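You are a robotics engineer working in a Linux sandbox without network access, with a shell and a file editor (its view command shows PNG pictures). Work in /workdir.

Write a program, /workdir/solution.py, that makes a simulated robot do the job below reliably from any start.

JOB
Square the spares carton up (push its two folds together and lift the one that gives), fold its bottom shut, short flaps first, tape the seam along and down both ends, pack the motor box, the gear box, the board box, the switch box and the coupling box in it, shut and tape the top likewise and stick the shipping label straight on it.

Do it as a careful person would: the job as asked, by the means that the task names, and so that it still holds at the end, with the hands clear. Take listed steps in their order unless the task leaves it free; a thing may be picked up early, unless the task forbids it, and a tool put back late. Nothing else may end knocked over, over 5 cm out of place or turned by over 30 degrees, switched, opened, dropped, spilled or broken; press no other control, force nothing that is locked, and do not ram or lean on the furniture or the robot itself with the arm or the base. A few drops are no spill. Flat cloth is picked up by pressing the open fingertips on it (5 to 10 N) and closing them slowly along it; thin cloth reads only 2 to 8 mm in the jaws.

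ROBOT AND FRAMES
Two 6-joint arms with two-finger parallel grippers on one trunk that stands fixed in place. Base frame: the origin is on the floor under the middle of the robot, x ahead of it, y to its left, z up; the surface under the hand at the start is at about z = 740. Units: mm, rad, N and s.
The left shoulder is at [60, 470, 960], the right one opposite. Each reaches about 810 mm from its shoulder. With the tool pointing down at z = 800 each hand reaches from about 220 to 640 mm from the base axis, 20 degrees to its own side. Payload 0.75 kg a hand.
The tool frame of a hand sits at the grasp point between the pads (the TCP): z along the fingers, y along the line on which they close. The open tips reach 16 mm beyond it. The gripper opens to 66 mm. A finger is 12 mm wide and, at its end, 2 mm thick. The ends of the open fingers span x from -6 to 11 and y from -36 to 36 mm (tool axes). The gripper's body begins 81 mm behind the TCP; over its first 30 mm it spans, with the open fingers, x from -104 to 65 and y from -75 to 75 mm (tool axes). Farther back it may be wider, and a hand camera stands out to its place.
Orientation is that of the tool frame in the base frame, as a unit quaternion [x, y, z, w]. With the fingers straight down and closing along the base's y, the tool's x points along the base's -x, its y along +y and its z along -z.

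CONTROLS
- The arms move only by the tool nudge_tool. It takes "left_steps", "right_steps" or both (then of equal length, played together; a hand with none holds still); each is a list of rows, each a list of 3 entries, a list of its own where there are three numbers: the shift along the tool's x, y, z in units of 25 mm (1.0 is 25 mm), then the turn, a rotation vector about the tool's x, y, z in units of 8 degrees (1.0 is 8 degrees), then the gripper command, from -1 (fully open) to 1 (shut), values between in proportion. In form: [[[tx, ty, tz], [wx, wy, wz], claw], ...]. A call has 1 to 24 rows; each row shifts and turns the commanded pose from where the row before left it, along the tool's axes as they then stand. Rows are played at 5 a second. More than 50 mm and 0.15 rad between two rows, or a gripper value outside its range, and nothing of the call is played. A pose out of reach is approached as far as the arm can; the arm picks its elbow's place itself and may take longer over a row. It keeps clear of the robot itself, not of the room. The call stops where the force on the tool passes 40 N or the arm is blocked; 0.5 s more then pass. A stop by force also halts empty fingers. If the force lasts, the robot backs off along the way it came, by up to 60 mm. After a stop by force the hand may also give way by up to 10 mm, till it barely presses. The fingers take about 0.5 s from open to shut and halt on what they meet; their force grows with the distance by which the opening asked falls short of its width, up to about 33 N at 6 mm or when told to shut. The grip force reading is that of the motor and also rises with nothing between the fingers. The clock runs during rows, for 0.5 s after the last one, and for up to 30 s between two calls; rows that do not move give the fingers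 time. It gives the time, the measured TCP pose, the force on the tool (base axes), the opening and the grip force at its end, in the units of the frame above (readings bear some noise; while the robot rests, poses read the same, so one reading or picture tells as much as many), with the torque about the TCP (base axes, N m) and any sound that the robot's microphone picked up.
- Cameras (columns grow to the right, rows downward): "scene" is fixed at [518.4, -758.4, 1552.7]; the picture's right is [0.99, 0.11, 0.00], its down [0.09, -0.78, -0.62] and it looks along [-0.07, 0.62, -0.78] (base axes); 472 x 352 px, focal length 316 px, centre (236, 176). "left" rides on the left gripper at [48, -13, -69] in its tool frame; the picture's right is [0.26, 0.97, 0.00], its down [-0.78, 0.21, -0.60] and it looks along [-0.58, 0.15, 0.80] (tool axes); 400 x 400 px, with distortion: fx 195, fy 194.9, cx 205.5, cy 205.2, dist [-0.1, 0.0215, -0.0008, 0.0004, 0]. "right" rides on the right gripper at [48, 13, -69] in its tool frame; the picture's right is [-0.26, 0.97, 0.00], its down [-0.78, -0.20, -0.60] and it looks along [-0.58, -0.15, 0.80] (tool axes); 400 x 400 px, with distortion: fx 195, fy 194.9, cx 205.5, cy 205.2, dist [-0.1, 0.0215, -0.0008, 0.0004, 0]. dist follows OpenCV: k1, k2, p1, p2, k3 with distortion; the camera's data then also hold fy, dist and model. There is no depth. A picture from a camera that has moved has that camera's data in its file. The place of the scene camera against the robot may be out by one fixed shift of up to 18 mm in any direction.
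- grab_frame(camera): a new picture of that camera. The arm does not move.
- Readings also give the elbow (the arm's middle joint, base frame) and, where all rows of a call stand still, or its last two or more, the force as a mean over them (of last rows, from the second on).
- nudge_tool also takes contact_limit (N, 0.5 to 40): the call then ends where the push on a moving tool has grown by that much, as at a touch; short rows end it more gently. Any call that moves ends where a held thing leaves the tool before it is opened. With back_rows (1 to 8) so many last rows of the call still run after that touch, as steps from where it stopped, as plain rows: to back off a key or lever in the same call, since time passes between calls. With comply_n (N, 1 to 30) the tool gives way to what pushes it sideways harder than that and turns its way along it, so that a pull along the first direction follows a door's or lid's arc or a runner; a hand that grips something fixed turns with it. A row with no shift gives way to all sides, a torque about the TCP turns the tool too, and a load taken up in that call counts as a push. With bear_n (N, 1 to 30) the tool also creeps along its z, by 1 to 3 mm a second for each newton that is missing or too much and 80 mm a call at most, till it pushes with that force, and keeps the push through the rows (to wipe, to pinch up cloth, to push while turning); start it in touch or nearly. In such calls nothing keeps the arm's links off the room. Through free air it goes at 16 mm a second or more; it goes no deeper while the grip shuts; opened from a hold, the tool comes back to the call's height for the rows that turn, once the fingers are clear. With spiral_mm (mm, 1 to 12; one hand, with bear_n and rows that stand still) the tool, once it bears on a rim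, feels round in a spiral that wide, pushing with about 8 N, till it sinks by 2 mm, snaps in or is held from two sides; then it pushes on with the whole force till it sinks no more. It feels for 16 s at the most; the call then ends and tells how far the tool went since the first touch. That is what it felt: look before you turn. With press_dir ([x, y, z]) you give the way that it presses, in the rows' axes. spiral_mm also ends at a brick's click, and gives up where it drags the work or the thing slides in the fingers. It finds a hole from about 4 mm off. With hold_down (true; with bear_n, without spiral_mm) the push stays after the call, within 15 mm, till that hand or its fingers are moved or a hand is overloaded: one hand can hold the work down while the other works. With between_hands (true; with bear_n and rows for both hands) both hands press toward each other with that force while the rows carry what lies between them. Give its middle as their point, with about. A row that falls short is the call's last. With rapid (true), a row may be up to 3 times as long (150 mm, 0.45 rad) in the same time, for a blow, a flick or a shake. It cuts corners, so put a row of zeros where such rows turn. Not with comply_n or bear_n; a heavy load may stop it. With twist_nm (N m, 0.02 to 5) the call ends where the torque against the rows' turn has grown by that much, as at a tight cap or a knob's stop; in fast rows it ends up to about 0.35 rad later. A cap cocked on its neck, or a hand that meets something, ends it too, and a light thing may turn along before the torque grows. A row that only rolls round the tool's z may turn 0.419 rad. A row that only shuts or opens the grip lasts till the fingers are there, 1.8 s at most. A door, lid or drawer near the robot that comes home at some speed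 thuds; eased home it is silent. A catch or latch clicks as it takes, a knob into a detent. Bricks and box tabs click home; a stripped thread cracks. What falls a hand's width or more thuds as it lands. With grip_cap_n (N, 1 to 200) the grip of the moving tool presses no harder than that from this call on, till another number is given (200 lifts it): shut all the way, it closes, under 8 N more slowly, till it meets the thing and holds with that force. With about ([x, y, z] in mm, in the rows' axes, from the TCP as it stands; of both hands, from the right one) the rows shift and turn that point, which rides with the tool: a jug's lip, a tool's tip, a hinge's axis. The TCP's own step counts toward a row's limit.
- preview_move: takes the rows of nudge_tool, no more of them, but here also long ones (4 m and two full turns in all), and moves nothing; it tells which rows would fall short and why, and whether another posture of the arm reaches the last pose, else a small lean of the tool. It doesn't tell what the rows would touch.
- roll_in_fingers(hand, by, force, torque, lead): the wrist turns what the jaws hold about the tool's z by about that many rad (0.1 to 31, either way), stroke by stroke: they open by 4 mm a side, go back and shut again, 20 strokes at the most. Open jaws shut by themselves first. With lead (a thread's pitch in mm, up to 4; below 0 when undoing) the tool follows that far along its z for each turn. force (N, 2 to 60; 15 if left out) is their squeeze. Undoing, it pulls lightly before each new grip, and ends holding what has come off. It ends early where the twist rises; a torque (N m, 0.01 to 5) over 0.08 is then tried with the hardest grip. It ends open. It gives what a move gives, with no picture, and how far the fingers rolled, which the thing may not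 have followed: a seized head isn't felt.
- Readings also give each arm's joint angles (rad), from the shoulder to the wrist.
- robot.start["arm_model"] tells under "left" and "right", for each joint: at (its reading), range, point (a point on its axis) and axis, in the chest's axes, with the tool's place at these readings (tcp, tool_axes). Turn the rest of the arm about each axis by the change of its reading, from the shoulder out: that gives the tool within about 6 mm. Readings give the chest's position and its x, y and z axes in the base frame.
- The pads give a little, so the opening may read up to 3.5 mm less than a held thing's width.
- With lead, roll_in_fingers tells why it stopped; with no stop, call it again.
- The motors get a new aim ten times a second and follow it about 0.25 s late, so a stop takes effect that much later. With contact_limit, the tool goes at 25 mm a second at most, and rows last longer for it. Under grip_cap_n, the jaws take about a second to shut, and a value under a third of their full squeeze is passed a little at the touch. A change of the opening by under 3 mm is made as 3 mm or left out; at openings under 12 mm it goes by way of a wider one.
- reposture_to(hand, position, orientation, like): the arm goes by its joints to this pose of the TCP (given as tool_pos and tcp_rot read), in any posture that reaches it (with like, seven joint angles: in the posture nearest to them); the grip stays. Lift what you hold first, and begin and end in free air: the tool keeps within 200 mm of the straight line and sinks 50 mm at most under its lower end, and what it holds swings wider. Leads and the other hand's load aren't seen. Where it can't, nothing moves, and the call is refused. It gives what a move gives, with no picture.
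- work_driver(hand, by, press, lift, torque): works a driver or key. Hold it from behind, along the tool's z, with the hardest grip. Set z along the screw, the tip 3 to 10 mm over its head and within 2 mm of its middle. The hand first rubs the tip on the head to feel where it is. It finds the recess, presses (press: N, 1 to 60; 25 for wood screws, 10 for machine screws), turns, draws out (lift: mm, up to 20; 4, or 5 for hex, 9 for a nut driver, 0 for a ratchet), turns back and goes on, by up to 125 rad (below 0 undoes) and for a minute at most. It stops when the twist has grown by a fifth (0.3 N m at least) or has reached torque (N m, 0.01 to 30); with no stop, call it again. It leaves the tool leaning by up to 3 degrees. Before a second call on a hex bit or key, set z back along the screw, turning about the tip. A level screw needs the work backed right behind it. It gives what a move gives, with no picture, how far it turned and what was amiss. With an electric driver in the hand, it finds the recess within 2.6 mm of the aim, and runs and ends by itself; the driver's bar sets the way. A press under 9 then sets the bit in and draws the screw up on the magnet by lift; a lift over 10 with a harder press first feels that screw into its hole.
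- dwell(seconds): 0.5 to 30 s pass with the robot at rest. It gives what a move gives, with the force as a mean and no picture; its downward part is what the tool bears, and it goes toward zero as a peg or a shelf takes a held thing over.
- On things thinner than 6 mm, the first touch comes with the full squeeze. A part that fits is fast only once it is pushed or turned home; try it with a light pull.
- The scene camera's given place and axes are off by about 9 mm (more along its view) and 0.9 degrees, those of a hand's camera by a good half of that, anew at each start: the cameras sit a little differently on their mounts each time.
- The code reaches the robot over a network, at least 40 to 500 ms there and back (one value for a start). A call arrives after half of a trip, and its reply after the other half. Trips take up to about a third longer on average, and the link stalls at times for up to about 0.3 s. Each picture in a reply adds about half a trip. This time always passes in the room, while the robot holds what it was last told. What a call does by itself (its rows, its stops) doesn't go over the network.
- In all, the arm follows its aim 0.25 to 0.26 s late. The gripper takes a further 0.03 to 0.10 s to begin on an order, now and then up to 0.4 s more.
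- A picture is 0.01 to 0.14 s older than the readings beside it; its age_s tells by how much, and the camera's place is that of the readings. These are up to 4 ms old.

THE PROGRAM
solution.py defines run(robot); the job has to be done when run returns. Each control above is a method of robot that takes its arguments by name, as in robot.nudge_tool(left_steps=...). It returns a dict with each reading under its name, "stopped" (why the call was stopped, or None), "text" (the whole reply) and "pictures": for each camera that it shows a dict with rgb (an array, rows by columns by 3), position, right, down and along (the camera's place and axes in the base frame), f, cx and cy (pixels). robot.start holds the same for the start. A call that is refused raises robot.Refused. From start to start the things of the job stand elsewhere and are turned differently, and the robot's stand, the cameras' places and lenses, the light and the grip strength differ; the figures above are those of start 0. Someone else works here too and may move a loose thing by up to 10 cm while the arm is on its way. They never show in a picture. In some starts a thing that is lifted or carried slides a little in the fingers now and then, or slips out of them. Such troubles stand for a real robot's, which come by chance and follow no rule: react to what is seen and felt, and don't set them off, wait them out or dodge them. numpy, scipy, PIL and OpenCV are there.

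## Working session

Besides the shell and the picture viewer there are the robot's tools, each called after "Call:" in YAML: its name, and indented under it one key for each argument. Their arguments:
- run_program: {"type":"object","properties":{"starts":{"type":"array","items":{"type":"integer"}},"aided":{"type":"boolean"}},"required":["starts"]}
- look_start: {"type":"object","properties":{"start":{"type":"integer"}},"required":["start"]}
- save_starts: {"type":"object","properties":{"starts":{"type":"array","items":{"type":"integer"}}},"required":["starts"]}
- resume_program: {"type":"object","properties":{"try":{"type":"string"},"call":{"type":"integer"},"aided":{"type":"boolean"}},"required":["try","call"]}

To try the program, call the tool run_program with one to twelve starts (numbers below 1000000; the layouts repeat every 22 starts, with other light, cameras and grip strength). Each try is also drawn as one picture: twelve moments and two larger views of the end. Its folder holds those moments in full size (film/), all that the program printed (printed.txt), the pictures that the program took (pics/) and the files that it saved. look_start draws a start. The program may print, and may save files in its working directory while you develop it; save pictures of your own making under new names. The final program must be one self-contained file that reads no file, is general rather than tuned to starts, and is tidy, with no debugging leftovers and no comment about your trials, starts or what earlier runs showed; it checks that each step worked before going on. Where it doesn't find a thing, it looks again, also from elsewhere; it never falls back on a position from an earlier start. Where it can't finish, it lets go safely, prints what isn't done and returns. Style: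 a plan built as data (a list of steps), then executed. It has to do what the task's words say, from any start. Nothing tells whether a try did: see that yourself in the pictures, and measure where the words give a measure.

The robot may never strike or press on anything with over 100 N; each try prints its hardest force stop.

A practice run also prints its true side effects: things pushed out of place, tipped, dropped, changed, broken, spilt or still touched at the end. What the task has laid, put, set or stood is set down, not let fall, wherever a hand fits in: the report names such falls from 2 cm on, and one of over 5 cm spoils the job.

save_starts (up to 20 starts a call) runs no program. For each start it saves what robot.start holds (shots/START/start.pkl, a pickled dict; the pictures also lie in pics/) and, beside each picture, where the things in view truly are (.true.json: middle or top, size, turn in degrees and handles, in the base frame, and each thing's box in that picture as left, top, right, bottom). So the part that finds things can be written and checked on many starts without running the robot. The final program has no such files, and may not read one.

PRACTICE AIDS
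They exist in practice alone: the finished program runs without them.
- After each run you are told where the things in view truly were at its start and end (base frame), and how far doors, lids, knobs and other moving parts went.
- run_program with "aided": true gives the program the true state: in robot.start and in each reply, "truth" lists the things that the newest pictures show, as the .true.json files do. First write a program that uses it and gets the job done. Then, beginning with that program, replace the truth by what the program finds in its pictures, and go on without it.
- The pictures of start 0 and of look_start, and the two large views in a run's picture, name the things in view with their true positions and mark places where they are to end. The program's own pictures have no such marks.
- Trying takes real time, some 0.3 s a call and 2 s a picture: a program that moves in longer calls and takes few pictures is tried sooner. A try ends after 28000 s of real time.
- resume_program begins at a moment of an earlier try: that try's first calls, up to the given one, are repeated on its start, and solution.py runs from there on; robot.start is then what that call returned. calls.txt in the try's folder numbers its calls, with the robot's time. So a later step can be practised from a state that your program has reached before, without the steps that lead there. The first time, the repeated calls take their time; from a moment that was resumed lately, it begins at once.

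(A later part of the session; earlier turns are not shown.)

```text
truly, at the start (base frame, mm): motor box middle [378.0, -41.0, 763.0], turned -119.0 degrees; spares carton inside top [414.0, -255.0, 828.0], turned -96.0 degrees; gear box middle [375.0, 94.0, 756.0], turned 6.0 degrees; board box middle [620.0, -60.0, 751.0], turned -107.0 degrees; switch box middle [518.0, 181.0, 753.0], turned 150.0 degrees; coupling box middle [470.0, 93.0, 755.0], turned -40.0 degrees; shipping label middle [636.0, 69.0, 815.0], turned -91.0 degrees; spares carton left bottom flap middle [373.0, -215.0, 749.0], turned to 0.0 degrees (shut 90.0, open 0.0); spares carton front bottom flap middle [365.0, -250.0, 742.0], turned to 0.0 degrees (shut 90.0, open 0.0); spares carton left wall middle [462.0, -225.0, 749.0], turned to 2.0 degrees (shut 90.0, open 0.0); spares carton back bottom flap middle [348.0, -419.0, 752.0], turned to 0.0 degrees (shut 90.0, open 0.0); spares carton back wall middle [441.0, -428.0, 752.0], turned to 178.0 degrees (shut 90.0, open 0.0); spares carton left top flap middle [552.0, -234.0, 749.0], turned to 0.0 degrees (shut 90.0, open 0.0); spares carton front top flap middle [552.0, -269.0, 742.0], turned to 0.0 degrees (shut 90.0, open 0.0); spares carton back top flap middle [534.0, -438.0, 752.0], turned to 0.0 degrees (shut 90.0, open 0.0)
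truly, at the end (base frame, mm): spares carton middle [359.0, -221.0, 876.0], turned -54.0 degrees; gear box middle [421.0, -792.0, 756.0], turned -41.0 degrees; board box middle [514.0, -793.0, 751.0], turned 54.0 degrees; switch box middle [390.0, -896.0, 753.0], turned 129.0 degrees; shipping label middle [636.0, 69.0, 815.0], turned -91.0 degrees; red tape gun middle [296.0, 29.0, 1053.0], turned -50.0 degrees; spares carton left bottom flap middle [383.0, -110.0, 923.0], turned to 89.9 degrees (shut 90.0, open 0.0); spares carton left wall middle [359.0, -74.0, 876.0], turned to 87.7 degrees (shut 90.0, open 0.0); spares carton front bottom flap middle [394.0, -195.0, 927.0], turned to 90.1 degrees (shut 90.0, open 0.0); spares carton back bottom flap middle [468.0, -149.0, 927.0], turned to 90.1 degrees (shut 90.0, open 0.0); spares carton left top flap middle [359.0, -74.0, 787.0], turned to -0.5 degrees (shut 90.0, open 0.0); spares carton back wall middle [503.0, -123.0, 876.0], turned to 92.3 degrees (shut 90.0, open 0.0); spares carton right bottom flap middle [479.0, -235.0, 923.0], turned to 89.9 degrees (shut 90.0, open 0.0); spares carton back top flap middle [501.0, -124.0, 783.0], turned to 2.1 degrees (shut 90.0, open 0.0); spares carton front top flap middle [359.0, -221.0, 783.0], turned to 0.8 degrees (shut 90.0, open 0.0)
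truly, parts that move: spares carton left bottom flap turns from 90 (shut) to 0 (open) degrees: 0 at the start, -0.4 to 101.1 on the way, 89.9 at the end; spares carton front bottom flap turns from 90 (shut) to 0 (open) degrees: 0 at the start, -8.4 to 90.3 on the way, 90.1 at the end; spares carton left wall turns from 90 (shut) to 0 (open) degrees: 2 at the start, 2 to 129.7 on the way, 87.7 at the end; spares carton back bottom flap turns from 90 (shut) to 0 (open) degrees: 0 at the start, -9.2 to 90.7 on the way, 90.1 at the end; spares carton back wall turns from 90 (shut) to 0 (open) degrees: 178 at the start, 50.3 to 178 on the way, 92.3 at the end; spares carton left top flap turns from 90 (shut) to 0 (open) degrees: 0 at the start, -0.6 to 0 on the way, -0.5 at the end; spares carton front top flap turns from 90 (shut) to 0 (open) degrees: 0 at the start, -2.5 to 2 on the way, 0.8 at the end; spares carton back top flap turns from 90 (shut) to 0 (open) degrees: 0 at the start, -0.5 to 6.2 on the way, 2.1 at the end
trouble in "find the things on the table": not found: feeder
trouble in "find the things on the table": not found: feeder, gear box
trouble in "tape the bottom": the right arm cannot follow its way
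the tape gun could not be put back: the right arm cannot follow its way
not done: tape the bottom; put the tape gun back; check the tape on the bottom; choose a site for packing; turn the carton over; spread the long flaps; pack the

start 48: the program ran to its end; ended at 1255 s after 693 calls; force stops 0; side effects: none; picture: runs/110_start48/film.png
truly, at the start (base frame, mm): spares carton middle [423.0, -209.0, 742.0], turned -82.0 degrees; motor box middle [366.0, 66.0, 763.0], turned -66.0 degrees; spares carton inside top [379.0, -215.0, 828.0], turned -82.0 degrees; gear box middle [658.0, -119.0, 756.0], turned -44.0 degrees; board box middle [392.0, 218.0, 751.0], turned -75.0 degrees; switch box middle [505.0, 132.0, 753.0], turned 95.0 degrees; coupling box middle [521.0, -26.0, 755.0], turned -32.0 degrees; shipping label middle [674.0, 164.0, 815.0], turned -112.0 degrees; spares carton left bottom flap middle [329.0, -186.0, 749.0], turned to 0.0 degrees (shut 90.0, open 0.0); spares carton left wall middle [418.0, -174.0, 749.0], turned to 2.0 degrees (shut 90.0, open 0.0); spares carton front bottom flap middle [330.0, -222.0, 742.0], turned to 0.0 degrees (shut 90.0, open 0.0); spares carton left top flap middle [508.0, -162.0, 749.0], turned to 0.0 degrees (shut 90.0, open 0.0); spares carton front top flap middle [516.0, -197.0, 742.0], turned to 0.0 degrees (shut 90.0, open 0.0); spares carton back bottom flap middle [353.0, -390.0, 752.0], turned to 0.0 degrees (shut 90.0, open 0.0); spares carton back wall middle [446.0, -378.0, 752.0], turned to 178.0 degrees (shut 90.0, open 0.0); spares carton right bottom flap middle [361.0, -424.0, 745.0], turned to -0.0 degrees (shut 90.0, open 0.0)
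truly, at the end (base frame, mm): spares carton middle [520.0, -144.0, 792.0], turned -54.0 degrees; gear box middle [423.0, -156.0, 809.0], turned 126.0 degrees; board box middle [483.0, -234.0, 758.0], turned 127.0 degrees; switch box middle [482.0, -237.0, 782.0], turned -54.0 degrees; shipping label middle [674.0, 164.0, 815.0], turned -112.0 degrees
truly, parts that move: spares carton left bottom flap turns from 90 (shut) to 0 (open) degrees: 0 at the start, -0.3 to 104.4 on the way, 89.7 at the end; spares carton left wall turns from 90 (shut) to 0 (open) degrees: 2 at the start, 2 to 129.1 on the way, 88.2 at the end; spares carton front bottom flap turns from 90 (shut) to 0 (open) degrees: 0 at the start, -8.4 to 90.3 on the way, 90 at the end; spares carton left top flap turns from 90 (shut) to 0 (open) degrees: 0 at the start, -0.4 to 96.1 on the way, 89.9 at the end; spares carton front top flap turns from 90 (shut) to 0 (open) degrees: 0 at the start, -8.1 to 90.3 on the way, 90.2 at the end; spares carton back bottom flap turns from 90 (shut) to 0 (open) degrees: 0 at the start, -8.2 to 90.3 on the way, 90 at the end; spares carton back wall turns from 90 (shut) to 0 (open) degrees: 178 at the start, 50.9 to 178 on the way, 91.8 at the end; spares carton right bottom flap turns from 90 (shut) to 0 (open) degrees: -0 at the start, -0.2 to 113 on the way, 89.8 at the end
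trouble in "clear the boxes off the work place": the motor box has been moved
trouble in "clear the boxes off the work place": the motor box has been moved
trouble in "clear the boxes off the work place": stopped in row 24 (right hand): the held thing left the tool; the commanded pose is now the measured 
trouble in "clear the boxes off the work place": the board box was not where it had been
trouble in "put the tape gun back": stopped in row 13 (right hand): the held thing left the tool; the commanded pose is now the measured one
trouble in "put the tape gun back": the tape gun is gone from the fingers
trouble in "put the tape gun back": the tape gun is gone from the fingers
not done: put the tape gun back; check the tape on the top; lay the label on; press the label down

start 49: the program ran to its end; ended at 677 s after 320 calls; force stops 0; side effects: none; picture: runs/110_start49/film.png
truly, at the start (base frame, mm): spares carton middle [447.0, -242.0, 742.0], turned -106.0 degrees; motor box middle [378.0, 45.0, 763.0], turned 163.0 degrees; spares carton inside top [404.0, -229.0, 828.0], turned -106.0 degrees; gear box middle [393.0, 168.0, 756.0], turned 165.0 degrees; board box middle [503.0, 128.0, 751.0], turned -76.0 degrees; switch box middle [461.0, -64.0, 753.0], turned 88.0 degrees; coupling box middle [549.0, -55.0, 755.0], turned -88.0 degrees; shipping label middle [633.0, 84.0, 815.0], turned -108.0 degrees; spares carton left bottom flap middle [370.0, -183.0, 749.0], turned to 0.0 degrees (shut 90.0, open 0.0); spares carton front bottom flap middle [357.0, -216.0, 742.0], turned to 0.0 degrees (shut 90.0, open 0.0); spares carton left wall middle [457.0, -208.0, 749.0], turned to 2.0 degrees (shut 90.0, open 0.0); spares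 carton back bottom flap middle [309.0, -379.0, 752.0], turned to 0.0 degrees (shut 90.0, open 0.0); spares carton left top flap middle [543.0, -233.0, 749.0], turned to 0.0 degrees (shut 90.0, open 0.0); spares carton back wall middle [400.0, -405.0, 752.0], turned to 178.0 degrees (shut 90.0, open 0.0); spares carton front top flap middle [537.0, -268.0, 742.0], turned to 0.0 degrees (shut 90.0, open 0.0); spares carton right bottom flap middle [303.0, -414.0, 745.0], turned to -0.0 degrees (shut 90.0, open 0.0)
truly, at the end (base frame, mm): spares carton middle [534.0, -199.0, 876.0], turned -6.0 degrees; motor box middle [315.0, -896.0, 763.0], turned 121.0 degrees; gear box middle [509.0, -762.0, 756.0], turned 147.0 degrees; board box middle [449.0, -851.0, 751.0], turned -44.0 degrees; switch box middle [299.0, -791.0, 753.0], turned 127.0 degrees; coupling box middle [404.0, -778.0, 755.0], turned -132.0 degrees; shipping label middle [633.0, 84.0, 815.0], turned -108.0 degrees; red tape gun middle [464.0, -648.0, 769.0], turned 10.0 degrees
truly, parts that move: spares carton left bottom flap turns from 90 (shut) to 0 (open) degrees: 0 at the start, -1.5 to 100.1 on the way, 86 at the end; spares carton front bottom flap turns from 90 (shut) to 0 (open) degrees: 0 at the start, -7.3 to 5.6 on the way, 4.3 at the end; spares carton left wall turns from 90 (shut) to 0 (open) degrees: 2 at the start, 2 to 129.8 on the way, 87.9 at the end; spares carton back bottom flap turns from 90 (shut) to 0 (open) degrees: 0 at the start, -8.5 to 90.3 on the way, 53.1 at the end; spares carton left top flap turns from 90 (shut) to 0 (open) degrees: 0 at the start, -0.9 to 2.7 on the way, 1.2 at the end; spares carton back wall turns from 90 (shut) to 0 (open) degrees: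 178 at the start, 50.2 to 178 on the way, 92.1 at the end; spares carton front top flap turns from 90 (shut) to 0 (open) degrees: 0 at the start, -4.7 to 2.1 on the way, 2.1 at the end; spares carton right bottom flap turns from 90 (shut) to 0 (open) degrees: -0 at the start, -0.6 to 113 on the way, 90 at the end
trouble in "tape the bottom": out of the right arm's reach
not done: tape the bottom; put the tape gun back; check the tape on the bottom; choose a site for packing; turn the carton over; spread the long flaps; pack the

start 50: the program ran to its end; ended at 922 s after 525 calls; force stops 0; side effects: sc coupling box was dropped, not set down; coupling box was let fall 8 cm into its place; picture: runs/110_start50/film.png
truly, at the start (base frame, mm): spares carton middle [366.0, -274.0, 742.0], turned -68.0 degrees; motor box middle [464.0, 137.0, 763.0], turned 17.0 degrees; spares carton inside top [325.0, -291.0, 828.0], turned -68.0 degrees; gear box middle [361.0, 128.0, 756.0], turned 3.0 degrees; board box middle [460.0, -44.0, 751.0], turned 165.0 degrees; switch box middle [473.0, 48.0, 753.0], turned 29.0 degrees; coupling box middle [667.0, -140.0, 755.0], turned -179.0 degrees; shipping label middle [585.0, 58.0, 815.0], turned -76.0 degrees; spares carton left top flap middle [437.0, -207.0, 749.0], turned to 0.0 degrees (shut 90.0, open 0.0); spares carton left wall middle [353.0, -241.0, 749.0], turned to 2.0 degrees (shut 90.0, open 0.0); label feeder middle [610.0, 64.0, 777.0], turned -76.0 degrees; spares carton front top flap middle [453.0, -239.0, 742.0], turned to 0.0 degrees (shut 90.0, open 0.0); spares carton left bottom flap middle [270.0, -275.0, 749.0], turned to 0.0 degrees (shut 90.0, open 0.0); spares carton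 front bottom flap middle [279.0, -309.0, 742.0], turned to 0.0 degrees (shut 90.0, open 0.0); spares carton back wall middle [430.0, -431.0, 752.0], turned to 178.0 degrees (shut 90.0, open 0.0); spares carton back bottom flap middle [343.0, -466.0, 752.0], turned to 0.0 degrees (shut 90.0, open 0.0)
truly, at the end (base frame, mm): spares carton middle [515.0, -174.0, 792.0], turned -59.0 degrees; gear box middle [402.0, -844.0, 756.0], turned -47.0 degrees; board box middle [477.0, -902.0, 751.0], turned 134.0 degrees; switch box middle [506.0, -813.0, 753.0], turned -37.0 degrees; shipping label middle [585.0, 58.0, 815.0], turned -76.0 degrees; spares carton back top flap middle [364.0, -271.0, 886.0], turned to -7.0 degrees (shut 90.0, open 0.0); spares carton right top flap middle [505.0, -325.0, 882.0], turned to -0.0 degrees (shut 90.0, open 0.0); spares carton back wall middle [369.0, -268.0, 792.0], turned to 91.5 degrees (shut 90.0, open 0.0); spares carton right wall middle [505.0, -326.0, 792.0], turned to 88.5 degrees (shut 90.0, open 0.0); spares carton front top flap middle [519.0, -172.0, 886.0], turned to -6.4 degrees (shut 90.0, open 0.0); spares carton left top flap middle [379.0, -118.0, 882.0], turned to 1.0 degrees (shut 90.0, open 0.0); spares carton right bottom flap middle [482.0, -289.0, 745.0], turned to 89.7 degrees (shut 90.0, open 0.0); spares carton back bottom flap middle [406.0, -246.0, 742.0], turned to 90.0 degrees (shut 90.0, open 0.0); red tape gun middle [468.0, -695.0, 769.0], turned 12.0 degrees
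truly, parts that move: spares carton left top flap turns from 90 (shut) to 0 (open) degrees: 0 at the start, -1.2 to 1 on the way, 1 at the end; spares carton left wall turns from 90 (shut) to 0 (open) degrees: 2 at the start, 2 to 94.6 on the way, 88.5 at the end; spares carton front top flap turns from 90 (shut) to 0 (open) degrees: 0 at the start, -7.3 to 2.7 on the way, -6.4 at the end; spares carton left bottom flap turns from 90 (shut) to 0 (open) degrees: 0 at the start, -1.4 to 90 on the way, 89.7 at the end; spares carton front bottom flap turns from 90 (shut) to 0 (open) degrees: 0 at the start, -7.6 to 90.3 on the way, 90 at the end; spares carton back wall turns from 90 (shut) to 0 (open) degrees: 178 at the start, 50.2 to 178 on the way, 91.5 at the end; spares carton back bottom flap turns from 90 (shut) to 0 (open) degrees: 0 at the start, -7.9 to 90.3 on the way, 90 at the end; spares carton back top flap turns from 90 (shut) to 0 (open) degrees: 0 at the start, -7.8 to 3.1 on the way, -7 at the end
trouble in "clear the boxes off the work place": the fingers did not close on the board box
trouble in "clear the boxes off the work place": the board box has been moved
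trouble in "clear the boxes off the work place": the board box has been moved
trouble in "pack the motor box": the motor box has been moved
trouble in "pack the motor box": the motor box has been moved
trouble in "pack the motor box": the motor box has been moved
trouble in "pack the motor box": the fingers did not close on the motor box
trouble in "pack the motor box": the motor box was not where it had been
trouble in "pack the motor box": the motor box was not where it had been
not done: pack the motor box; pack the gear box; pack the board box; pack the switch box; pack the coupling box; fold the top shut; take the tape gun; tape the

start 51: the program ran to its end; ended at 1642 s after 773 calls; force stops 0; side effects: none; picture: runs/110_start51/film.png
truly, at the start (base frame, mm): motor box middle [347.0, 7.0, 763.0], turned -180.0 degrees; spares carton inside top [459.0, -225.0, 828.0], turned -68.0 degrees; gear box middle [379.0, 179.0, 756.0], turned 7.0 degrees; board box middle [525.0, 13.0, 751.0], turned 158.0 degrees; switch box middle [571.0, 102.0, 753.0], turned 21.0 degrees; coupling box middle [536.0, 269.0, 755.0], turned -164.0 degrees; shipping label middle [686.0, 144.0, 815.0], turned -87.0 degrees; spares carton left bottom flap middle [404.0, -209.0, 749.0], turned to 0.0 degrees (shut 90.0, open 0.0); spares carton front bottom flap middle [413.0, -243.0, 742.0], turned to 0.0 degrees (shut 90.0, open 0.0); spares carton left wall middle [487.0, -176.0, 749.0], turned to 2.0 degrees (shut 90.0, open 0.0); spares carton left top flap middle [571.0, -143.0, 749.0], turned to 0.0 degrees (shut 90.0, open 0.0); spares carton back bottom flap middle [476.0, -401.0, 752.0], turned to 0.0 degrees (shut 90.0, open 0.0); spares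 carton front top flap middle [588.0, -174.0, 742.0], turned to 0.0 degrees (shut 90.0, open 0.0); spares carton back wall middle [563.0, -367.0, 752.0], turned to 178.0 degrees (shut 90.0, open 0.0)
truly, at the end (base frame, mm): spares carton middle [528.0, -160.0, 792.0], turned -56.0 degrees; shipping label middle [471.0, -147.0, 845.0], turned -145.0 degrees; red tape gun middle [512.0, -601.0, 769.0], turned 13.0 degrees
truly, parts that move: spares carton left bottom flap turns from 90 (shut) to 0 (open) degrees: 0 at the start, -0.5 to 94.9 on the way, 89.7 at the end; spares carton front bottom flap turns from 90 (shut) to 0 (open) degrees: 0 at the start, -8.4 to 90.3 on the way, 90 at the end; spares carton left wall turns from 90 (shut) to 0 (open) degrees: 2 at the start, 2 to 129.1 on the way, 88 at the end; spares carton left top flap turns from 90 (shut) to 0 (open) degrees: 0 at the start, -1.4 to 95.8 on the way, 89.9 at the end; spares carton back bottom flap turns from 90 (shut) to 0 (open) degrees: 0 at the start, -8 to 90.3 on the way, 90 at the end; spares carton front top flap turns from 90 (shut) to 0 (open) degrees: 0 at the start, -8.4 to 90.3 on the way, 90.2 at the end; spares carton back wall turns from 90 (shut) to 0 (open) degrees: 178 at the start, 50.9 to 178 on the way, 92 at the end; spares carton back top flap turns from 90 (shut) to 0 (open) degrees: 0 at the start, -6 to 90.3 on the way, 89.6 at the end
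done

start 52: the program ran to its end; ended at 1275 s after 744 calls; force stops 0; side effects: none; picture: runs/110_start52/film.png
truly, at the start (base frame, mm): spares carton middle [490.0, -175.0, 742.0], turned -90.0 degrees; motor box middle [395.0, 42.0, 763.0], turned -91.0 degrees; spares carton inside top [445.0, -175.0, 828.0], turned -90.0 degrees; gear box middle [403.0, 156.0, 756.0], turned 93.0 degrees; board box middle [524.0, 37.0, 751.0], turned -29.0 degrees; switch box middle [547.0, 206.0, 753.0], turned -90.0 degrees; coupling box middle [425.0, 240.0, 755.0], turned 100.0 degrees; shipping label middle [645.0, 125.0, 815.0], turned -90.0 degrees; spares carton left bottom flap middle [400.0, -140.0, 749.0], turned to 0.0 degrees (shut 90.0, open 0.0); spares carton front bottom flap middle [396.0, -175.0, 742.0], turned to 0.0 degrees (shut 90.0, open 0.0); spares carton left wall middle [490.0, -140.0, 749.0], turned to 2.0 degrees (shut 90.0, open 0.0); spares carton back bottom flap middle [396.0, -345.0, 752.0], turned to 0.0 degrees (shut 90.0, open 0.0); spares carton back wall middle [490.0, -345.0, 752.0], turned to 178.0 degrees (shut 90.0, open 0.0); spares carton left top flap middle [580.0, -140.0, 749.0], turned to 0.0 degrees (shut 90.0, open 0.0); spares carton front top flap middle [584.0, -175.0, 742.0], turned to 0.0 degrees (shut 90.0, open 0.0); spares carton back top flap middle [584.0, -345.0, 752.0], turned to 0.0 degrees (shut 90.0, open 0.0)
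truly, at the end (base frame, mm): spares carton middle [519.0, -160.0, 792.0], turned -57.0 degrees; shipping label middle [484.0, -184.0, 845.0], turned -147.0 degrees; spares carton back top flap middle [412.0, -236.0, 843.0], turned to 89.7 degrees (shut 90.0, open 0.0); spares carton right top flap middle [489.0, -277.0, 839.0], turned to 89.9 degrees (shut 90.0, open 0.0); spares carton back wall middle [376.0, -260.0, 792.0], turned to 92.0 degrees (shut 90.0, open 0.0); spares carton right wall middle [514.0, -312.0, 792.0], turned to 88.0 degrees (shut 90.0, open 0.0); spares carton front top flap middle [482.0, -184.0, 843.0], turned to 90.2 degrees (shut 90.0, open 0.0); spares carton left top flap middle [406.0, -143.0, 839.0], turned to 89.9 degrees (shut 90.0, open 0.0); red tape gun middle [516.0, -600.0, 769.0], turned 11.0 degrees
truly, parts that move: spares carton left bottom flap turns from 90 (shut) to 0 (open) degrees: 0 at the start, -1.9 to 97.4 on the way, 89.7 at the end; spares carton front bottom flap turns from 90 (shut) to 0 (open) degrees: 0 at the start, -8.9 to 90.3 on the way, 90 at the end; spares carton left wall turns from 90 (shut) to 0 (open) degrees: 2 at the start, 2 to 130.3 on the way, 88 at the end; spares carton back bottom flap turns from 90 (shut) to 0 (open) degrees: 0 at the start, -10 to 90.3 on the way, 90 at the end; spares carton back wall turns from 90 (shut) to 0 (open) degrees: 178 at the start, 49.7 to 178 on the way, 92 at the end; spares carton left top flap turns from 90 (shut) to 0 (open) degrees: 0 at the start, -1.4 to 95.7 on the way, 89.9 at the end; spares carton front top flap turns from 90 (shut) to 0 (open) degrees: 0 at the start, -8.7 to 90.3 on the way, 90.2 at the end; spares carton back top flap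 turns from 90 (shut) to 0 (open) degrees: 0 at the start, -7.4 to 90.3 on the way, 89.7 at the end
trouble in "pack the coupling box": the coupling box has been moved
done

start 53: the program ran to its end; ended at 1169 s after 621 calls; force stops 4, the hardest at 60 N; side effects: none; picture: runs/110_start53/film.png
truly, at the start (base frame, mm): motor box middle [369.0, 158.0, 763.0], turned -108.0 degrees; spares carton inside top [411.0, -116.0, 828.0], turned -100.0 degrees; gear box middle [421.0, 263.0, 756.0], turned -109.0 degrees; board box middle [497.0, 68.0, 751.0], turned 72.0 degrees; switch box middle [581.0, 239.0, 753.0], turned -16.0 degrees; coupling box middle [586.0, 47.0, 755.0], turned -153.0 degrees; shipping label middle [704.0, 174.0, 815.0], turned -102.0 degrees; spares carton left bottom flap middle [372.0, -73.0, 749.0], turned to 0.0 degrees (shut 90.0, open 0.0); spares carton front bottom flap middle [362.0, -107.0, 742.0], turned to 0.0 degrees (shut 90.0, open 0.0); spares carton back bottom flap middle [332.0, -274.0, 752.0], turned to 0.0 degrees (shut 90.0, open 0.0); spares carton left wall middle [461.0, -89.0, 749.0], turned to 2.0 degrees (shut 90.0, open 0.0); spares carton right bottom flap middle [330.0, -310.0, 745.0], turned to -0.0 degrees (shut 90.0, open 0.0); spares carton back wall middle [425.0, -291.0, 752.0], turned to 178.0 degrees (shut 90.0, open 0.0); spares carton right wall middle [419.0, -326.0, 745.0], turned to 2.0 degrees (shut 90.0, open 0.0); spares carton left top flap middle [550.0, -105.0, 749.0], turned to 0.0 degrees (shut 90.0, open 0.0); spares carton front top flap middle [547.0, -140.0, 742.0], turned to 0.0 degrees (shut 90.0, open 0.0)
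truly, at the end (base frame, mm): spares carton middle [472.0, -142.0, 792.0], turned -50.0 degrees; motor box middle [374.0, -164.0, 770.0], turned -49.0 degrees; gear box middle [375.0, -167.0, 809.0], turned 131.0 degrees; switch box middle [436.0, -235.0, 782.0], turned 132.0 degrees; shipping label middle [704.0, 174.0, 815.0], turned -102.0 degrees; spares carton back top flap middle [360.0, -242.0, 879.0], turned to 33.4 degrees (shut 90.0, open 0.0); spares carton right top flap middle [457.0, -260.0, 841.0], turned to 87.5 degrees (shut 90.0, open 0.0); spares carton back wall middle [342.0, -257.0, 792.0], turned to 91.3 degrees (shut 90.0, open 0.0); spares carton right wall middle [486.0, -292.0, 792.0], turned to 88.7 degrees (shut 90.0, open 0.0); spares carton front top flap middle [446.0, -164.0, 869.0], turned to 52.6 degrees (shut 90.0, open 0.0); red tape gun middle [516.0, -496.0, 769.0], turned 13.0 degrees; spares carton left top flap middle [356.0, -139.0, 840.0], turned to 88.4 degrees (shut 90.0, open 0.0); spares carton back bottom flap middle [375.0, -229.0, 742.0], turned to 90.0 degrees (shut 90.0, open 0.0)
truly, parts that move: spares carton left bottom flap turns from 90 (shut) to 0 (open) degrees: 0 at the start, -1.1 to 107.7 on the way, 89.7 at the end; spares carton front bottom flap turns from 90 (shut) to 0 (open) degrees: 0 at the start, -8.1 to 90.3 on the way, 90 at the end; spares carton back bottom flap turns from 90 (shut) to 0 (open) degrees: 0 at the start, -9.7 to 90.3 on the way, 90 at the end; spares carton left wall turns from 90 (shut) to 0 (open) degrees: 2 at the start, 2 to 130 on the way, 88.7 at the end; spares carton right bottom flap turns from 90 (shut) to 0 (open) degrees: -0 at the start, -0 to 112.1 on the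 way, 89.7 at the end; spares carton back wall turns from 90 (shut) to 0 (open) degrees: 178 at the start, 50 to 178 on the way, 91.3 at the end; spares carton right wall turns from 90 (shut) to 0 (open) degrees: 2 at the start, 2 to 130 on the way, 88.7 at the end; spares carton left top flap turns from 90 (shut) to 0 (open) degrees: 0 at the start, -0.5 to 90 on the way, 88.4 at the end
trouble in "clear the boxes off the work place": the board box has been moved
trouble with the front flap: stopped in row 21 (right hand): the force on the tool passed its limit at 55 N (the readings are from after the stop); th
trouble with the front flap: stopped in row 20 (right hand): the force on the tool passed its limit at 60 N (the readings are from after the stop); th
trouble with the front flap: stopped in row 20 (right hand): the force on the tool passed its limit at 48 N (the readings are from after the stop); th
trouble with the front flap: stopped in row 20 (right hand): the force on the tool passed its limit at 49 N (the readings are from after the stop); th
trouble in "fold the top shut": the front flap does not fold
not done: fold the top shut; take the tape gun; tape the top; put the tape gun back; check the tape on the top; lay the label on; press the label down

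start 54: the program ran to its end; ended at 760 s after 379 calls; force stops 0; side effects: none; picture: runs/110_start54/film.png
truly, at the start (base frame, mm): spares carton middle [441.0, -346.0, 742.0], turned -88.0 degrees; motor box middle [339.0, -98.0, 763.0], turned -179.0 degrees; spares carton inside top [396.0, -348.0, 828.0], turned -88.0 degrees; gear box middle [313.0, 3.0, 756.0], turned -173.0 degrees; board box middle [432.0, 84.0, 751.0], turned -177.0 degrees; switch box middle [493.0, -148.0, 753.0], turned 160.0 degrees; coupling box middle [488.0, -22.0, 755.0], turned 150.0 degrees; shipping label middle [652.0, -105.0, 815.0], turned -96.0 degrees; spares carton front bottom flap middle [347.0, -350.0, 742.0], turned to 0.0 degrees (shut 90.0, open 0.0); spares carton left bottom flap middle [350.0, -314.0, 749.0], turned to 0.0 degrees (shut 90.0, open 0.0); spares carton left wall middle [439.0, -311.0, 749.0], turned to 2.0 degrees (shut 90.0, open 0.0); spares carton back bottom flap middle [353.0, -519.0, 752.0], turned to 0.0 degrees (shut 90.0, open 0.0); spares carton back wall middle [447.0, -516.0, 752.0], turned to 178.0 degrees (shut 90.0, open 0.0); spares carton left top flap middle [529.0, -308.0, 749.0], turned to 0.0 degrees (shut 90.0, open 0.0); spares carton front top flap middle [535.0, -343.0, 742.0], turned to 0.0 degrees (shut 90.0, open 0.0); spares carton right bottom flap middle [358.0, -554.0, 745.0], turned to -0.0 degrees (shut 90.0, open 0.0)
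truly, at the end (base frame, mm): spares carton middle [415.0, -222.0, 876.0], turned -42.0 degrees; spares carton inside top [473.0, -158.0, 921.0], turned -42.0 degrees; switch box middle [519.0, -871.0, 753.0], turned 139.0 degrees; shipping label middle [652.0, -105.0, 815.0], turned -96.0 degrees; spares carton front bottom flap middle [444.0, -190.0, 927.0], turned to 90.1 degrees (shut 90.0, open 0.0); spares carton right bottom flap middle [535.0, -211.0, 923.0], turned to 89.9 degrees (shut 90.0, open 0.0); spares carton right wall middle [566.0, -241.0, 876.0], turned to 87.7 degrees (shut 90.0, open 0.0); spares carton left bottom flap middle [416.0, -108.0, 923.0], turned to 89.9 degrees (shut 90.0, open 0.0); spares carton back bottom flap middle [507.0, -129.0, 927.0], turned to 90.2 degrees (shut 90.0, open 0.0); spares carton front top flap middle [415.0, -222.0, 783.0], turned to 0.2 degrees (shut 90.0, open 0.0); spares carton right top flap middle [566.0, -241.0, 786.0], turned to -0.0 degrees (shut 90.0, open 0.0); spares carton left wall middle [385.0, -78.0, 876.0], turned to 87.7 degrees (shut 90.0, open 0.0); spares carton back wall middle [536.0, -97.0, 876.0], turned to 92.3 degrees (shut 90.0, open 0.0)
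truly, parts that move: spares carton front bottom flap turns from 90 (shut) to 0 (open) degrees: 0 at the start, -8.1 to 90.3 on the way, 90.1 at the end; spares carton left bottom flap turns from 90 (shut) to 0 (open) degrees: 0 at the start, -2.5 to 96.9 on the way, 89.9 at the end; spares carton left wall turns from 90 (shut) to 0 (open) degrees: 2 at the start, 2 to 130.6 on the way, 87.7 at the end; spares carton back bottom flap turns from 90 (shut) to 0 (open) degrees: 0 at the start, -9 to 90.3 on the way, 90.2 at the end; spares carton back wall turns from 90 (shut) to 0 (open) degrees: 178 at the start, 49.4 to 178 on the way, 92.3 at the end; spares carton left top flap turns from 90 (shut) to 0 (open) degrees: 0 at the start, -1.4 to 2.6 on the way, 1.1 at the end; spares carton front top flap turns from 90 (shut) to 0 (open) degrees: 0 at the start, -3.1 to 2.3 on the way, 0.2 at the end; spares carton right bottom flap turns from 90 (shut) to 0 (open) degrees: -0 at the start, -0.1 to 114.7 on the way, 89.9 at the end
trouble in "clear the boxes off the work place": the board box has been moved
trouble in "clear the boxes off the work place": the board box has been moved
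trouble in "choose a site for packing": no room to stand the carton
not done: choose a site for packing; turn the carton over; spread the long flaps; pack the motor box; pack the gear box; pack the board box; pack the switch box

start 55: the program ran to its end; ended at 551 s after 303 calls; force stops 0; side effects: none; picture: runs/110_start55/film.png
truly, at the start (base frame, mm): spares carton middle [445.0, -220.0, 742.0], turned -108.0 degrees; motor box middle [314.0, 25.0, 763.0], turned -97.0 degrees; spares carton inside top [403.0, -206.0, 828.0], turned -108.0 degrees; gear box middle [526.0, 237.0, 756.0], turned -41.0 degrees; board box middle [392.0, 4.0, 751.0], turned 88.0 degrees; switch box middle [401.0, 190.0, 753.0], turned 117.0 degrees; coupling box middle [587.0, -53.0, 755.0], turned -171.0 degrees; shipping label middle [632.0, 85.0, 815.0], turned -98.0 degrees; spares carton front bottom flap middle [356.0, -191.0, 742.0], turned to 0.0 degrees (shut 90.0, open 0.0); spares carton left bottom flap middle [370.0, -159.0, 749.0], turned to 0.0 degrees (shut 90.0, open 0.0); spares carton back bottom flap middle [305.0, -353.0, 752.0], turned to 0.0 degrees (shut 90.0, open 0.0); spares carton left wall middle [456.0, -186.0, 749.0], turned to 2.0 degrees (shut 90.0, open 0.0); spares carton back wall middle [394.0, -382.0, 752.0], turned to 178.0 degrees (shut 90.0, open 0.0); spares carton right bottom flap middle [298.0, -388.0, 745.0], turned to -0.0 degrees (shut 90.0, open 0.0); spares carton right wall middle [383.0, -415.0, 745.0], turned to 2.0 degrees (shut 90.0, open 0.0); spares carton left top flap middle [542.0, -213.0, 749.0], turned to 0.0 degrees (shut 90.0, open 0.0)
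truly, at the end (base frame, mm): spares carton middle [499.0, -216.0, 876.0], turned -14.0 degrees; spares carton inside top [520.0, -132.0, 921.0], turned -14.0 degrees; gear box middle [531.0, -766.0, 756.0], turned -32.0 degrees; board box middle [426.0, -796.0, 751.0], turned 139.0 degrees; spares carton front bottom flap middle [500.0, -212.0, 970.0], turned to 5.3 degrees (shut 90.0, open 0.0); spares carton left bottom flap middle [446.0, -115.0, 926.0], turned to 86.1 degrees (shut 90.0, open 0.0); spares carton left wall middle [405.0, -103.0, 876.0], turned to 87.9 degrees (shut 90.0, open 0.0); spares carton right bottom flap middle [600.0, -150.0, 924.0], turned to 88.9 degrees (shut 90.0, open 0.0); red tape gun middle [474.0, -646.0, 769.0], turned 10.0 degrees; spares carton front top flap middle [499.0, -215.0, 783.0], turned to 2.5 degrees (shut 90.0, open 0.0); spares carton back bottom flap middle [538.0, -82.0, 953.0], turned to 53.1 degrees (shut 90.0, open 0.0)
truly, parts that move: spares carton front bottom flap turns from 90 (shut) to 0 (open) degrees: 0 at the start, -8.4 to 7.5 on the way, 5.3 at the end; spares carton left bottom flap turns from 90 (shut) to 0 (open) degrees: 0 at the start, -3.7 to 107.2 on the way, 86.1 at the end; spares carton back bottom flap turns from 90 (shut) to 0 (open) degrees: 0 at the start, -11.8 to 90.7 on the way, 53.1 at the end; spares carton left wall turns from 90 (shut) to 0 (open) degrees: 2 at the start, 2 to 131.7 on the way, 87.9 at the end; spares carton back wall turns from 90 (shut) to 0 (open) degrees: 178 at the start, 48.3 to 178 on the way, 92.1 at the end; spares carton right bottom flap turns from 90 (shut) to 0 (open) degrees: -0 at the start, -0.5 to 113 on the way, 88.9 at the end; spares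 carton right wall turns from 90 (shut) to 0 (open) degrees: 2 at the start, 2 to 131.7 on the way, 87.9 at the end; spares carton left top flap turns from 90 (shut) to 0 (open) degrees: 0 at the start, -1.2 to 2.2 on the way, 1.3 at the end
trouble in "clear the boxes off the work place": the switch box has been moved
trouble in "clear the boxes off the work place": the switch box has been moved
trouble in "fold the bottom shut": the carton does not show where or as it should be
not done: fold the bottom shut; take the tape gun; tape the bottom; put the tape gun back; check the tape on the bottom; choose a site for packing; turn the car
```

```bash
cd /workdir; for s in 45 49 55; do echo == $s; n=$(grep -n "push_front_flap" runs/110_start$s/log.txt | head -1 | cut -d: -f1); sed -n "$((n-7)),$((n+16))p" runs/110_start$s/log.txt | cut -c1-250; done
```

```text
== 45
#289 t539 fold_back_flap:2285 | r lag(0,0,-2) r0 g60.6 F(0,0,0) est(0,0,1) rd4
    snap 290:  [377, -242, 876] y-49.0 t90; backB 90; frontB -7; frontT 2; leftB 93; leftW 88; rightB 96; rightW 88
  #291 see [ 447.3 -190.1  129.    90. ] -> [ 437.1 -185.7  131.1   90. ] front [ 371.6 -242.9  877.5] | truth  [377, -242, 876] y-49.0 t90; backB 90; frontB -7; frontT 2; leftB 93; leftW 88; rightB 96; rightW 88
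   cpu 0 site [ 447.6 -193.   129.2]
MARK 291
    snap 292:  [377, -242, 876] y-49.0 t90; backB 90; frontB -7; frontT 2; leftB 92; leftW 88; rightB 95; rightW 88
== fold the bottom shut () call 292 t539
#295 t545 push_front_flap:2296 | r lag(0,0,1) r0 g0.0 F(0,0,0) est(1,1,0) rd4
#296 t550 push_front_flap:2298 | l lag(-16,-6,-4) r2 g0.0 F(0,0,-13) est(6,-5,-13) rd19 | r lag(8,5,22) r3 g0.0 F(0,0,-11) est(0,0,-22) rd33
#297 t551 fold_front_flap:2309 | l lag(-16,-6,-4) r2 g0.0 F(0,0,-13) est(6,-5,-13) rd19
#298 t554 retreat:2246 | r lag(1,0,0) r0 g0.0 F(0,0,0) est(0,0,0) rd6
#299 t555 fold_front_flap:2311 | r lag(0,0,-2) r0 g0.0 F(0,0,0) est(-1,0,-1) rd5
  #303 see [ 437.1 -185.7  131.1   25. ] -> [ 445.6 -177.9  129.8   29.8] front [ 378.8 -233.5  877.5] | truth  [388, -233, 876] y-49.0 t90; backB 90; backW 92; frontB 31; frontT -8; leftB 90; leftW 88; rightB 90; rightW 88
#304 t561 fold_front_flap:2315 | l lag(-30,-16,-4) r3 g0.0 F(0,0,-13) est(7,-1,-13) rd19
#306 t566 push_front_flap:2296 | r lag(0,0,-1) r0 g0.0 F(0,0,0) est(-1,-1,0) rd4
#307 t571 push_front_flap:2298 | l lag(-20,-8,-6) r3 g0.0 F(0,0,-13) est(6,-3,-13) rd17 | r lag(8,5,20) r3 g0.0 F(0,0,-11) est(-1,-1,-22) rd31
#308 t572 fold_front_flap:2309 | l lag(-20,-8,-6) r3 g0.0 F(0,0,-13) est(6,-3,-13) rd17
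#309 t575 retreat:2246 | r lag(1,-1,-2) r0 g0.0 F(0,0,0) est(0,0,0) rd6
#310 t576 fold_front_flap:2311 | r lag(0,0,-1) r0 g0.0 F(0,0,0) est(0,0,-1) rd6
  #314 see [ 445.6 -177.9  129.8   25. ] -> [ 455.7 -171.   130.7   32.6] front [ 389.7 -227.7  877.5] | truth  [398, -224, 874] y-49.0 t90; backB 90; backW 92; frontB 34; frontT -15; leftB 90; leftW 88; rightB 90; rightW 88
#315 t583 fold_front_flap:2315 | l lag(-28,-13,-6) r3 g0.0 F(0,0,-13) est(7,-2,-13) rd18
#317 t588 push_front_flap:2296 | r lag(0,0,-1) r0 g0.0 F(0,0,0) est(-1,-1,-1) rd3
#318 t593 push_front_flap:2298 | l lag(-26,-12,-5) r3 g0.0 F(0,0,-13) est(7,-2,-13) rd19 | r lag(2,-1,-5) r0 g0.0 F(0,0,-11) est(-2,-2,-9) rd16
#319 t594 fold_front_flap:2319 | r lag(2,0,-5) r0 g0.0 F(0,0,-5) est(-2,-2,-3) rd9
== 49
#276 t588 fold_back_flap:2285 | r lag(3,-1,-1) r0 g60.1 F(0,0,0) est(-1,0,0) rd5
    snap 277:  [385, -236, 876] y-51.0 t90; backB 90; backT 5; backW 91; frontB -6; frontT -5; leftB 90; leftW 88; rightW 88
  #278 see [ 448.5 -193.3  129.4   90. ] -> [ 447.3 -186.4  128.5   90. ] front [ 379.3 -240.6  877.5] | truth  [385, -236, 876] y-51.0 t90; backB 90; backT 5; backW 91; frontB -6; frontT -5; leftB 90; leftW 89; rightW 89
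   cpu 0 site [ 447.2 -193.9  129.1]
MARK 278
    snap 279:  [385, -236, 876] y-51.0 t90; backB 90; backT 5; backW 91; frontB -6; frontT -5; leftB 90; leftW 89; rightW 89
== fold the bottom shut () call 279 t588
#281 t594 push_front_flap:2296 | r lag(2,0,-1) r0 g0.0 F(0,0,0) est(0,0,1) rd4
#282 t600 push_front_flap:2298 | l lag(14,13,-5) r2 g0.0 F(0,0,-13) est(2,-8,-13) rd12 | r lag(0,-9,-14) r2 g0.0 F(0,0,-11) est(1,4,-5) rd14
#283 t601 fold_front_flap:2309 | l lag(14,13,-5) r2 g0.0 F(0,0,-13) est(2,-8,-13) rd12
#284 t604 retreat:2246 | r lag(2,0,-2) r0 g0.0 F(0,0,0) est(-1,-1,1) rd6
#285 t605 fold_front_flap:2311 | r lag(3,0,-1) r0 g0.0 F(0,0,0) est(-1,-1,0) rd6
  #286 see [ 447.3 -186.4  128.5   25. ] -> [ 496.  -156.7  144.5    2.3] front [ 445.4 -227.5  877.5] | truth  [446, -223, 879] y-35.0 t91; backB 90; backT 17; backW 92; frontB 4; frontT -2; leftB 90; leftT 3; leftW 88; rightB 90; rightW 88
#287 t608 fold_front_flap:2315 | l lag(-14,-7,-4) r2 g0.0 F(0,0,-13) est(6,-4,-12) rd15
#289 t612 push_front_flap:2296 | r lag(3,-1,-1) r0 g0.0 F(0,0,0) est(-1,0,1) rd4
#290 t618 push_front_flap:2298 | l lag(5,6,-3) r1 g0.0 F(0,0,-13) est(3,-6,-13) rd16 | r lag(13,-19,-5) r2 g0.0 F(0,0,-11) est(-1,7,-11) rd20
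#291 t619 fold_front_flap:2319 | r lag(13,-19,-5) r2 g0.0 F(0,0,-5) est(-1,6,-5) rd16
#292 t621 fold_front_flap:2320 | l lag(6,3,-8) r1 g60.1 F(0,0,-15) est(0,-1,-12) rd19
#293 t623 fold_front_flap:2321 | r lag(5,-8,-4) r1 g0.0 F(0,0,0) est(1,3,1) rd4
#294 t624 fold_front_flap:2322 | r lag(2,0,-1) r0 g0.0 F(0,0,0) est(-1,0,0) rd5
  #295 see [ 496.  -156.7  144.5   90. ] -> [ 552.1 -105.2  172.8   89.9] front [ 541.3 -191.5  877.5] | truth  [534, -186, 878] y-7.0 t91; backB 90; backT 18; backW 92; frontB 4; leftB 90; leftT 3; leftW 88
   cpu 1 site [ 447.2 -193.9  129.1]
MARK 295
    snap 296:  [534, -186, 878] y-7.0 t91; backB 90; backT 18; backW 92; frontB 4; leftB 90; leftT 3; leftW 88
== 55
#275 t507 fold_back_flap:2285 | r lag(-1,0,-1) r0 g60.4 F(0,0,0) est(-1,0,0) rd5
    snap 276:  [365, -237, 876] y-53.0 t90; frontB -7; frontT -3; leftB 90; leftW 88; rightB 90; rightW 88
  #277 see [ 440.7 -197.   128.5   90. ] -> [ 437.  -188.6  127.6   90. ] front [ 368.1 -241.7  877.5] | truth  [365, -237, 876] y-53.0 t90; frontB -7; frontT -3; leftB 90; leftW 88; rightB 90; rightW 88
   cpu 0 site [ 441.9 -196.1  127.8]
MARK 277
    snap 278:  [365, -237, 876] y-53.0 t90; frontB -7; frontT -3; leftB 90; leftW 88; rightB 90; rightW 88
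== fold the bottom shut () call 278 t507
#280 t512 push_front_flap:2296 | r lag(0,-1,-1) r0 g0.0 F(0,0,0) est(0,0,1) rd5
#281 t517 push_front_flap:2298 | l lag(18,14,-1) r2 g0.0 F(0,0,-13) est(1,-8,-13) rd18 | r lag(-2,-8,-13) r2 g0.0 F(0,0,-11) est(0,2,-5) rd14
#282 t518 fold_front_flap:2309 | l lag(18,14,-1) r2 g0.0 F(0,0,-13) est(1,-8,-13) rd17
#283 t521 retreat:2246 | r lag(-2,0,-1) r0 g0.0 F(0,0,0) est(-1,-1,-1) rd5
#284 t522 fold_front_flap:2311 | r lag(-1,0,-1) r0 g0.0 F(0,0,0) est(-1,-1,-1) rd6
  #285 see [ 437.  -188.6  127.6   25. ] -> [ 482.9 -159.3  143.8  -19.4] front [ 431.5 -229.5  877.5] | truth  [419, -223, 881] y-38.0 t91; backB 90; frontB 5; frontT -2; leftB 90; leftW 88; rightB 90; rightW 88
#286 t524 fold_front_flap:2315 | l lag(-11,-6,-1) r1 g0.0 F(0,0,-13) est(5,-4,-13) rd16
#288 t527 push_front_flap:2296 | r lag(-1,-1,-1) r0 g0.0 F(0,0,0) est(-1,0,0) rd5
#289 t532 push_front_flap:2298 | l lag(7,7,2) r1 g0.0 F(0,0,-13) est(3,-7,-14) rd18 | r lag(11,-19,-2) r2 g0.0 F(0,0,-11) est(0,8,-13) rd27
#290 t533 fold_front_flap:2319 | r lag(12,-19,-2) r2 g0.0 F(0,0,-5) est(-1,8,-8) rd18
#291 t536 fold_front_flap:2320 | l lag(6,4,-3) r2 g60.6 F(0,0,-15) est(2,-5,-14) rd23
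#292 t537 fold_front_flap:2321 | r lag(3,-10,-5) r1 g0.0 F(0,0,0) est(0,4,1) rd9
#293 t538 fold_front_flap:2322 | r lag(-1,1,-1) r0 g0.0 F(0,0,0) est(-1,-1,0) rd5
  #299 see FAILED guess [ 482.9 -159.3  143.8   90. ] | truth  [502, -201, 876] y-14.0 t91; backB 90; backT 18; backW 92; frontB 5; leftB 90; leftT 2; leftW 88; rightB 90; rightW 88
PRINT trouble in "fold the bottom shut": the carton does not show where or as it should be
#300 t544 retreat:2246 | l lag(0,-2,2) r0 g60.5 F(0,0,0) est(1,-2,0) rd18
   cpu 2 site [ 441.9 -196.1  127.8]
```

```bash
cd /workdir; n=$(grep -n "push_front_flap" runs/110_start53/log.txt | sed -n 3p | cut -d: -f1); sed -n "$((n-7)),$((n+26))p" runs/110_start53/log.txt | cut -c1-270
```

```text
#576 t1088 fold_back_flap:2283 | r lag(2,1,-3) r0 g0.0 F(0,0,0) est(0,-1,2) rd5
    snap 577:  [480, -186, 792] y-61.0 t90; backB 90; backT -7; backW 92; frontB 90; frontT 90; leftB 90; leftT 90; leftW 88; rightT 90
  #578 see [ 415.7 -234.4  116.9   90. ] -> [ 411.1 -233.6  119.2   90. ] front [ 335.2 -276.1  791.5] | truth  [480, -186, 792] y-61.0 t90; backB 90; backT -7; backW 92; frontB 90; frontT 90; leftB 90; leftT 90; leftW 88; rightT 90
   cpu 0 site [ 417.1 -231.3  116.9]
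MARK 578
    snap 579:  [480, -186, 792] y-61.0 t90; backB 90; backT -7; backW 92; frontB 90; frontT 90; leftB 90; leftT 90; leftW 88; rightT 90
== fold the top shut () call 579 t1088
#582 t1096 push_front_flap:2296 | r lag(-1,0,0) r0 g0.0 F(0,0,0) est(2,2,-2) rd5
#583 STOP ['push_front_flap:2298', 'fold_front_flap:2307'] stopped in row 21 (right hand): the force on the tool passed its limit at 55 N ( [-1.4  5.4  0.9] [-3.  -3.1  2.7]
PRINT trouble with the front flap: stopped in row 21 (right hand): the force on the tool passed its limit at 55 N (the readings are from after the stop); the commanded pose is now the measured one
#584 t1102 fold_front_flap:2309 | l lag(-31,-13,-1) r3 g0.0 F(0,0,-13) est(7,-3,-15) rd31
#585 t1105 retreat:2246 | r lag(0,2,-1) r0 g0.0 F(0,0,0) est(-2,-3,5) rd5
#586 t1106 fold_front_flap:2311 | r lag(1,2,-3) r1 g0.0 F(0,0,0) est(-3,-4,5) rd5
  #587 see [ 411.1 -233.6  119.2   25. ] -> [ 413.4 -233.1  119.4   33.5] front [ 337.6 -275.8  791.5] | truth  [481, -185, 792] y-61.0 t90; backB 90; backT 32; backW 92; frontB 90; frontT 90; leftB 90; leftT 90; leftW 88; rightT 90
#588 t1108 fold_front_flap:2315 | l lag(-34,-14,-1) r3 g0.0 F(0,0,-13) est(9,-5,-15) rd38
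#591 t1112 push_front_flap:2296 | r lag(-3,1,2) r1 g0.0 F(0,0,0) est(4,3,-2) rd5
#592 STOP ['push_front_flap:2298', 'fold_front_flap:2307'] stopped in row 20 (right hand): the force on the tool passed its limit at 60 N ( [-4.   8.3  0.4] [-6.  -3.6  3.4]
PRINT trouble with the front flap: stopped in row 20 (right hand): the force on the tool passed its limit at 60 N (the readings are from after the stop); the commanded pose is now the measured one
#593 t1119 fold_front_flap:2309 | l lag(-33,-14,0) r3 g0.0 F(0,0,-13) est(8,-4,-15) rd20
#594 t1121 retreat:2246 | r lag(1,2,-2) r0 g0.0 F(0,0,0) est(-4,-4,4) rd6
#595 t1123 fold_front_flap:2311 | r lag(3,1,-2) r0 g0.0 F(0,0,0) est(-3,-3,5) rd4
  #596 see [ 413.4 -233.1  119.4   25. ] -> [ 413.6 -233.   119.3   34.8] front [ 337.8 -275.7  791.5] | truth  [482, -185, 792] y-61.0 t90; backB 90; backT 33; backW 91; frontB 90; frontT 90; leftB 90; leftT 90; leftW 89; rightT 90
#597 t1124 fold_front_flap:2315 | l lag(-33,-14,0) r3 g0.0 F(0,0,-13) est(8,-4,-15) rd21
#600 t1128 push_front_flap:2296 | r lag(0,1,1) r0 g0.0 F(0,0,0) est(0,-1,3) rd5
#601 STOP ['push_front_flap:2298', 'fold_front_flap:2307'] stopped in row 20 (right hand): the force on the tool passed its limit at 48 N ( [-3.5  7.1 -0.3] [-1.2 -2.5  2.3]
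PRINT trouble with the front flap: stopped in row 20 (right hand): the force on the tool passed its limit at 48 N (the readings are from after the stop); the commanded pose is now the measured one
#602 t1135 fold_front_flap:2309 | l lag(-32,-14,0) r3 g0.0 F(0,0,-13) est(6,-1,-15) rd25
#603 t1138 retreat:2246 | r lag(1,1,0) r0 g0.0 F(0,0,0) est(-1,-1,1) rd7
#604 t1139 fold_front_flap:2311 | r lag(1,0,-1) r1 g0.0 F(0,0,0) est(-1,-1,3) rd6
  #605 see [ 413.6 -233.   119.3   25. ] -> [ 414.6 -232.7  119.6   35.1] front [ 338.9 -275.6  791.5] | truth  [483, -184, 792] y-61.0 t90; backB 90; backT 34; backW 91; frontB 90; frontT 90; leftB 90; leftT 90; leftW 89; rightT 90
#606 t1140 fold_front_flap:2315 | l lag(-33,-14,0) r3 g0.0 F(0,0,-13) est(7,-2,-15) rd27
#609 t1144 push_front_flap:2296 | r lag(0,1,2) r0 g0.0 F(0,0,0) est(3,2,-1) rd4
#610 STOP ['push_front_flap:2298', 'fold_front_flap:2307'] stopped in row 20 (right hand): the force on the tool passed its limit at 49 N ( [-4.4  6.2  2.1] [-7.2 -9.8 19.1]
PRINT trouble with the front flap: stopped in row 20 (right hand): the force on the tool passed its limit at 49 N (the readings are from after the stop); the commanded pose is now the measured one
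```

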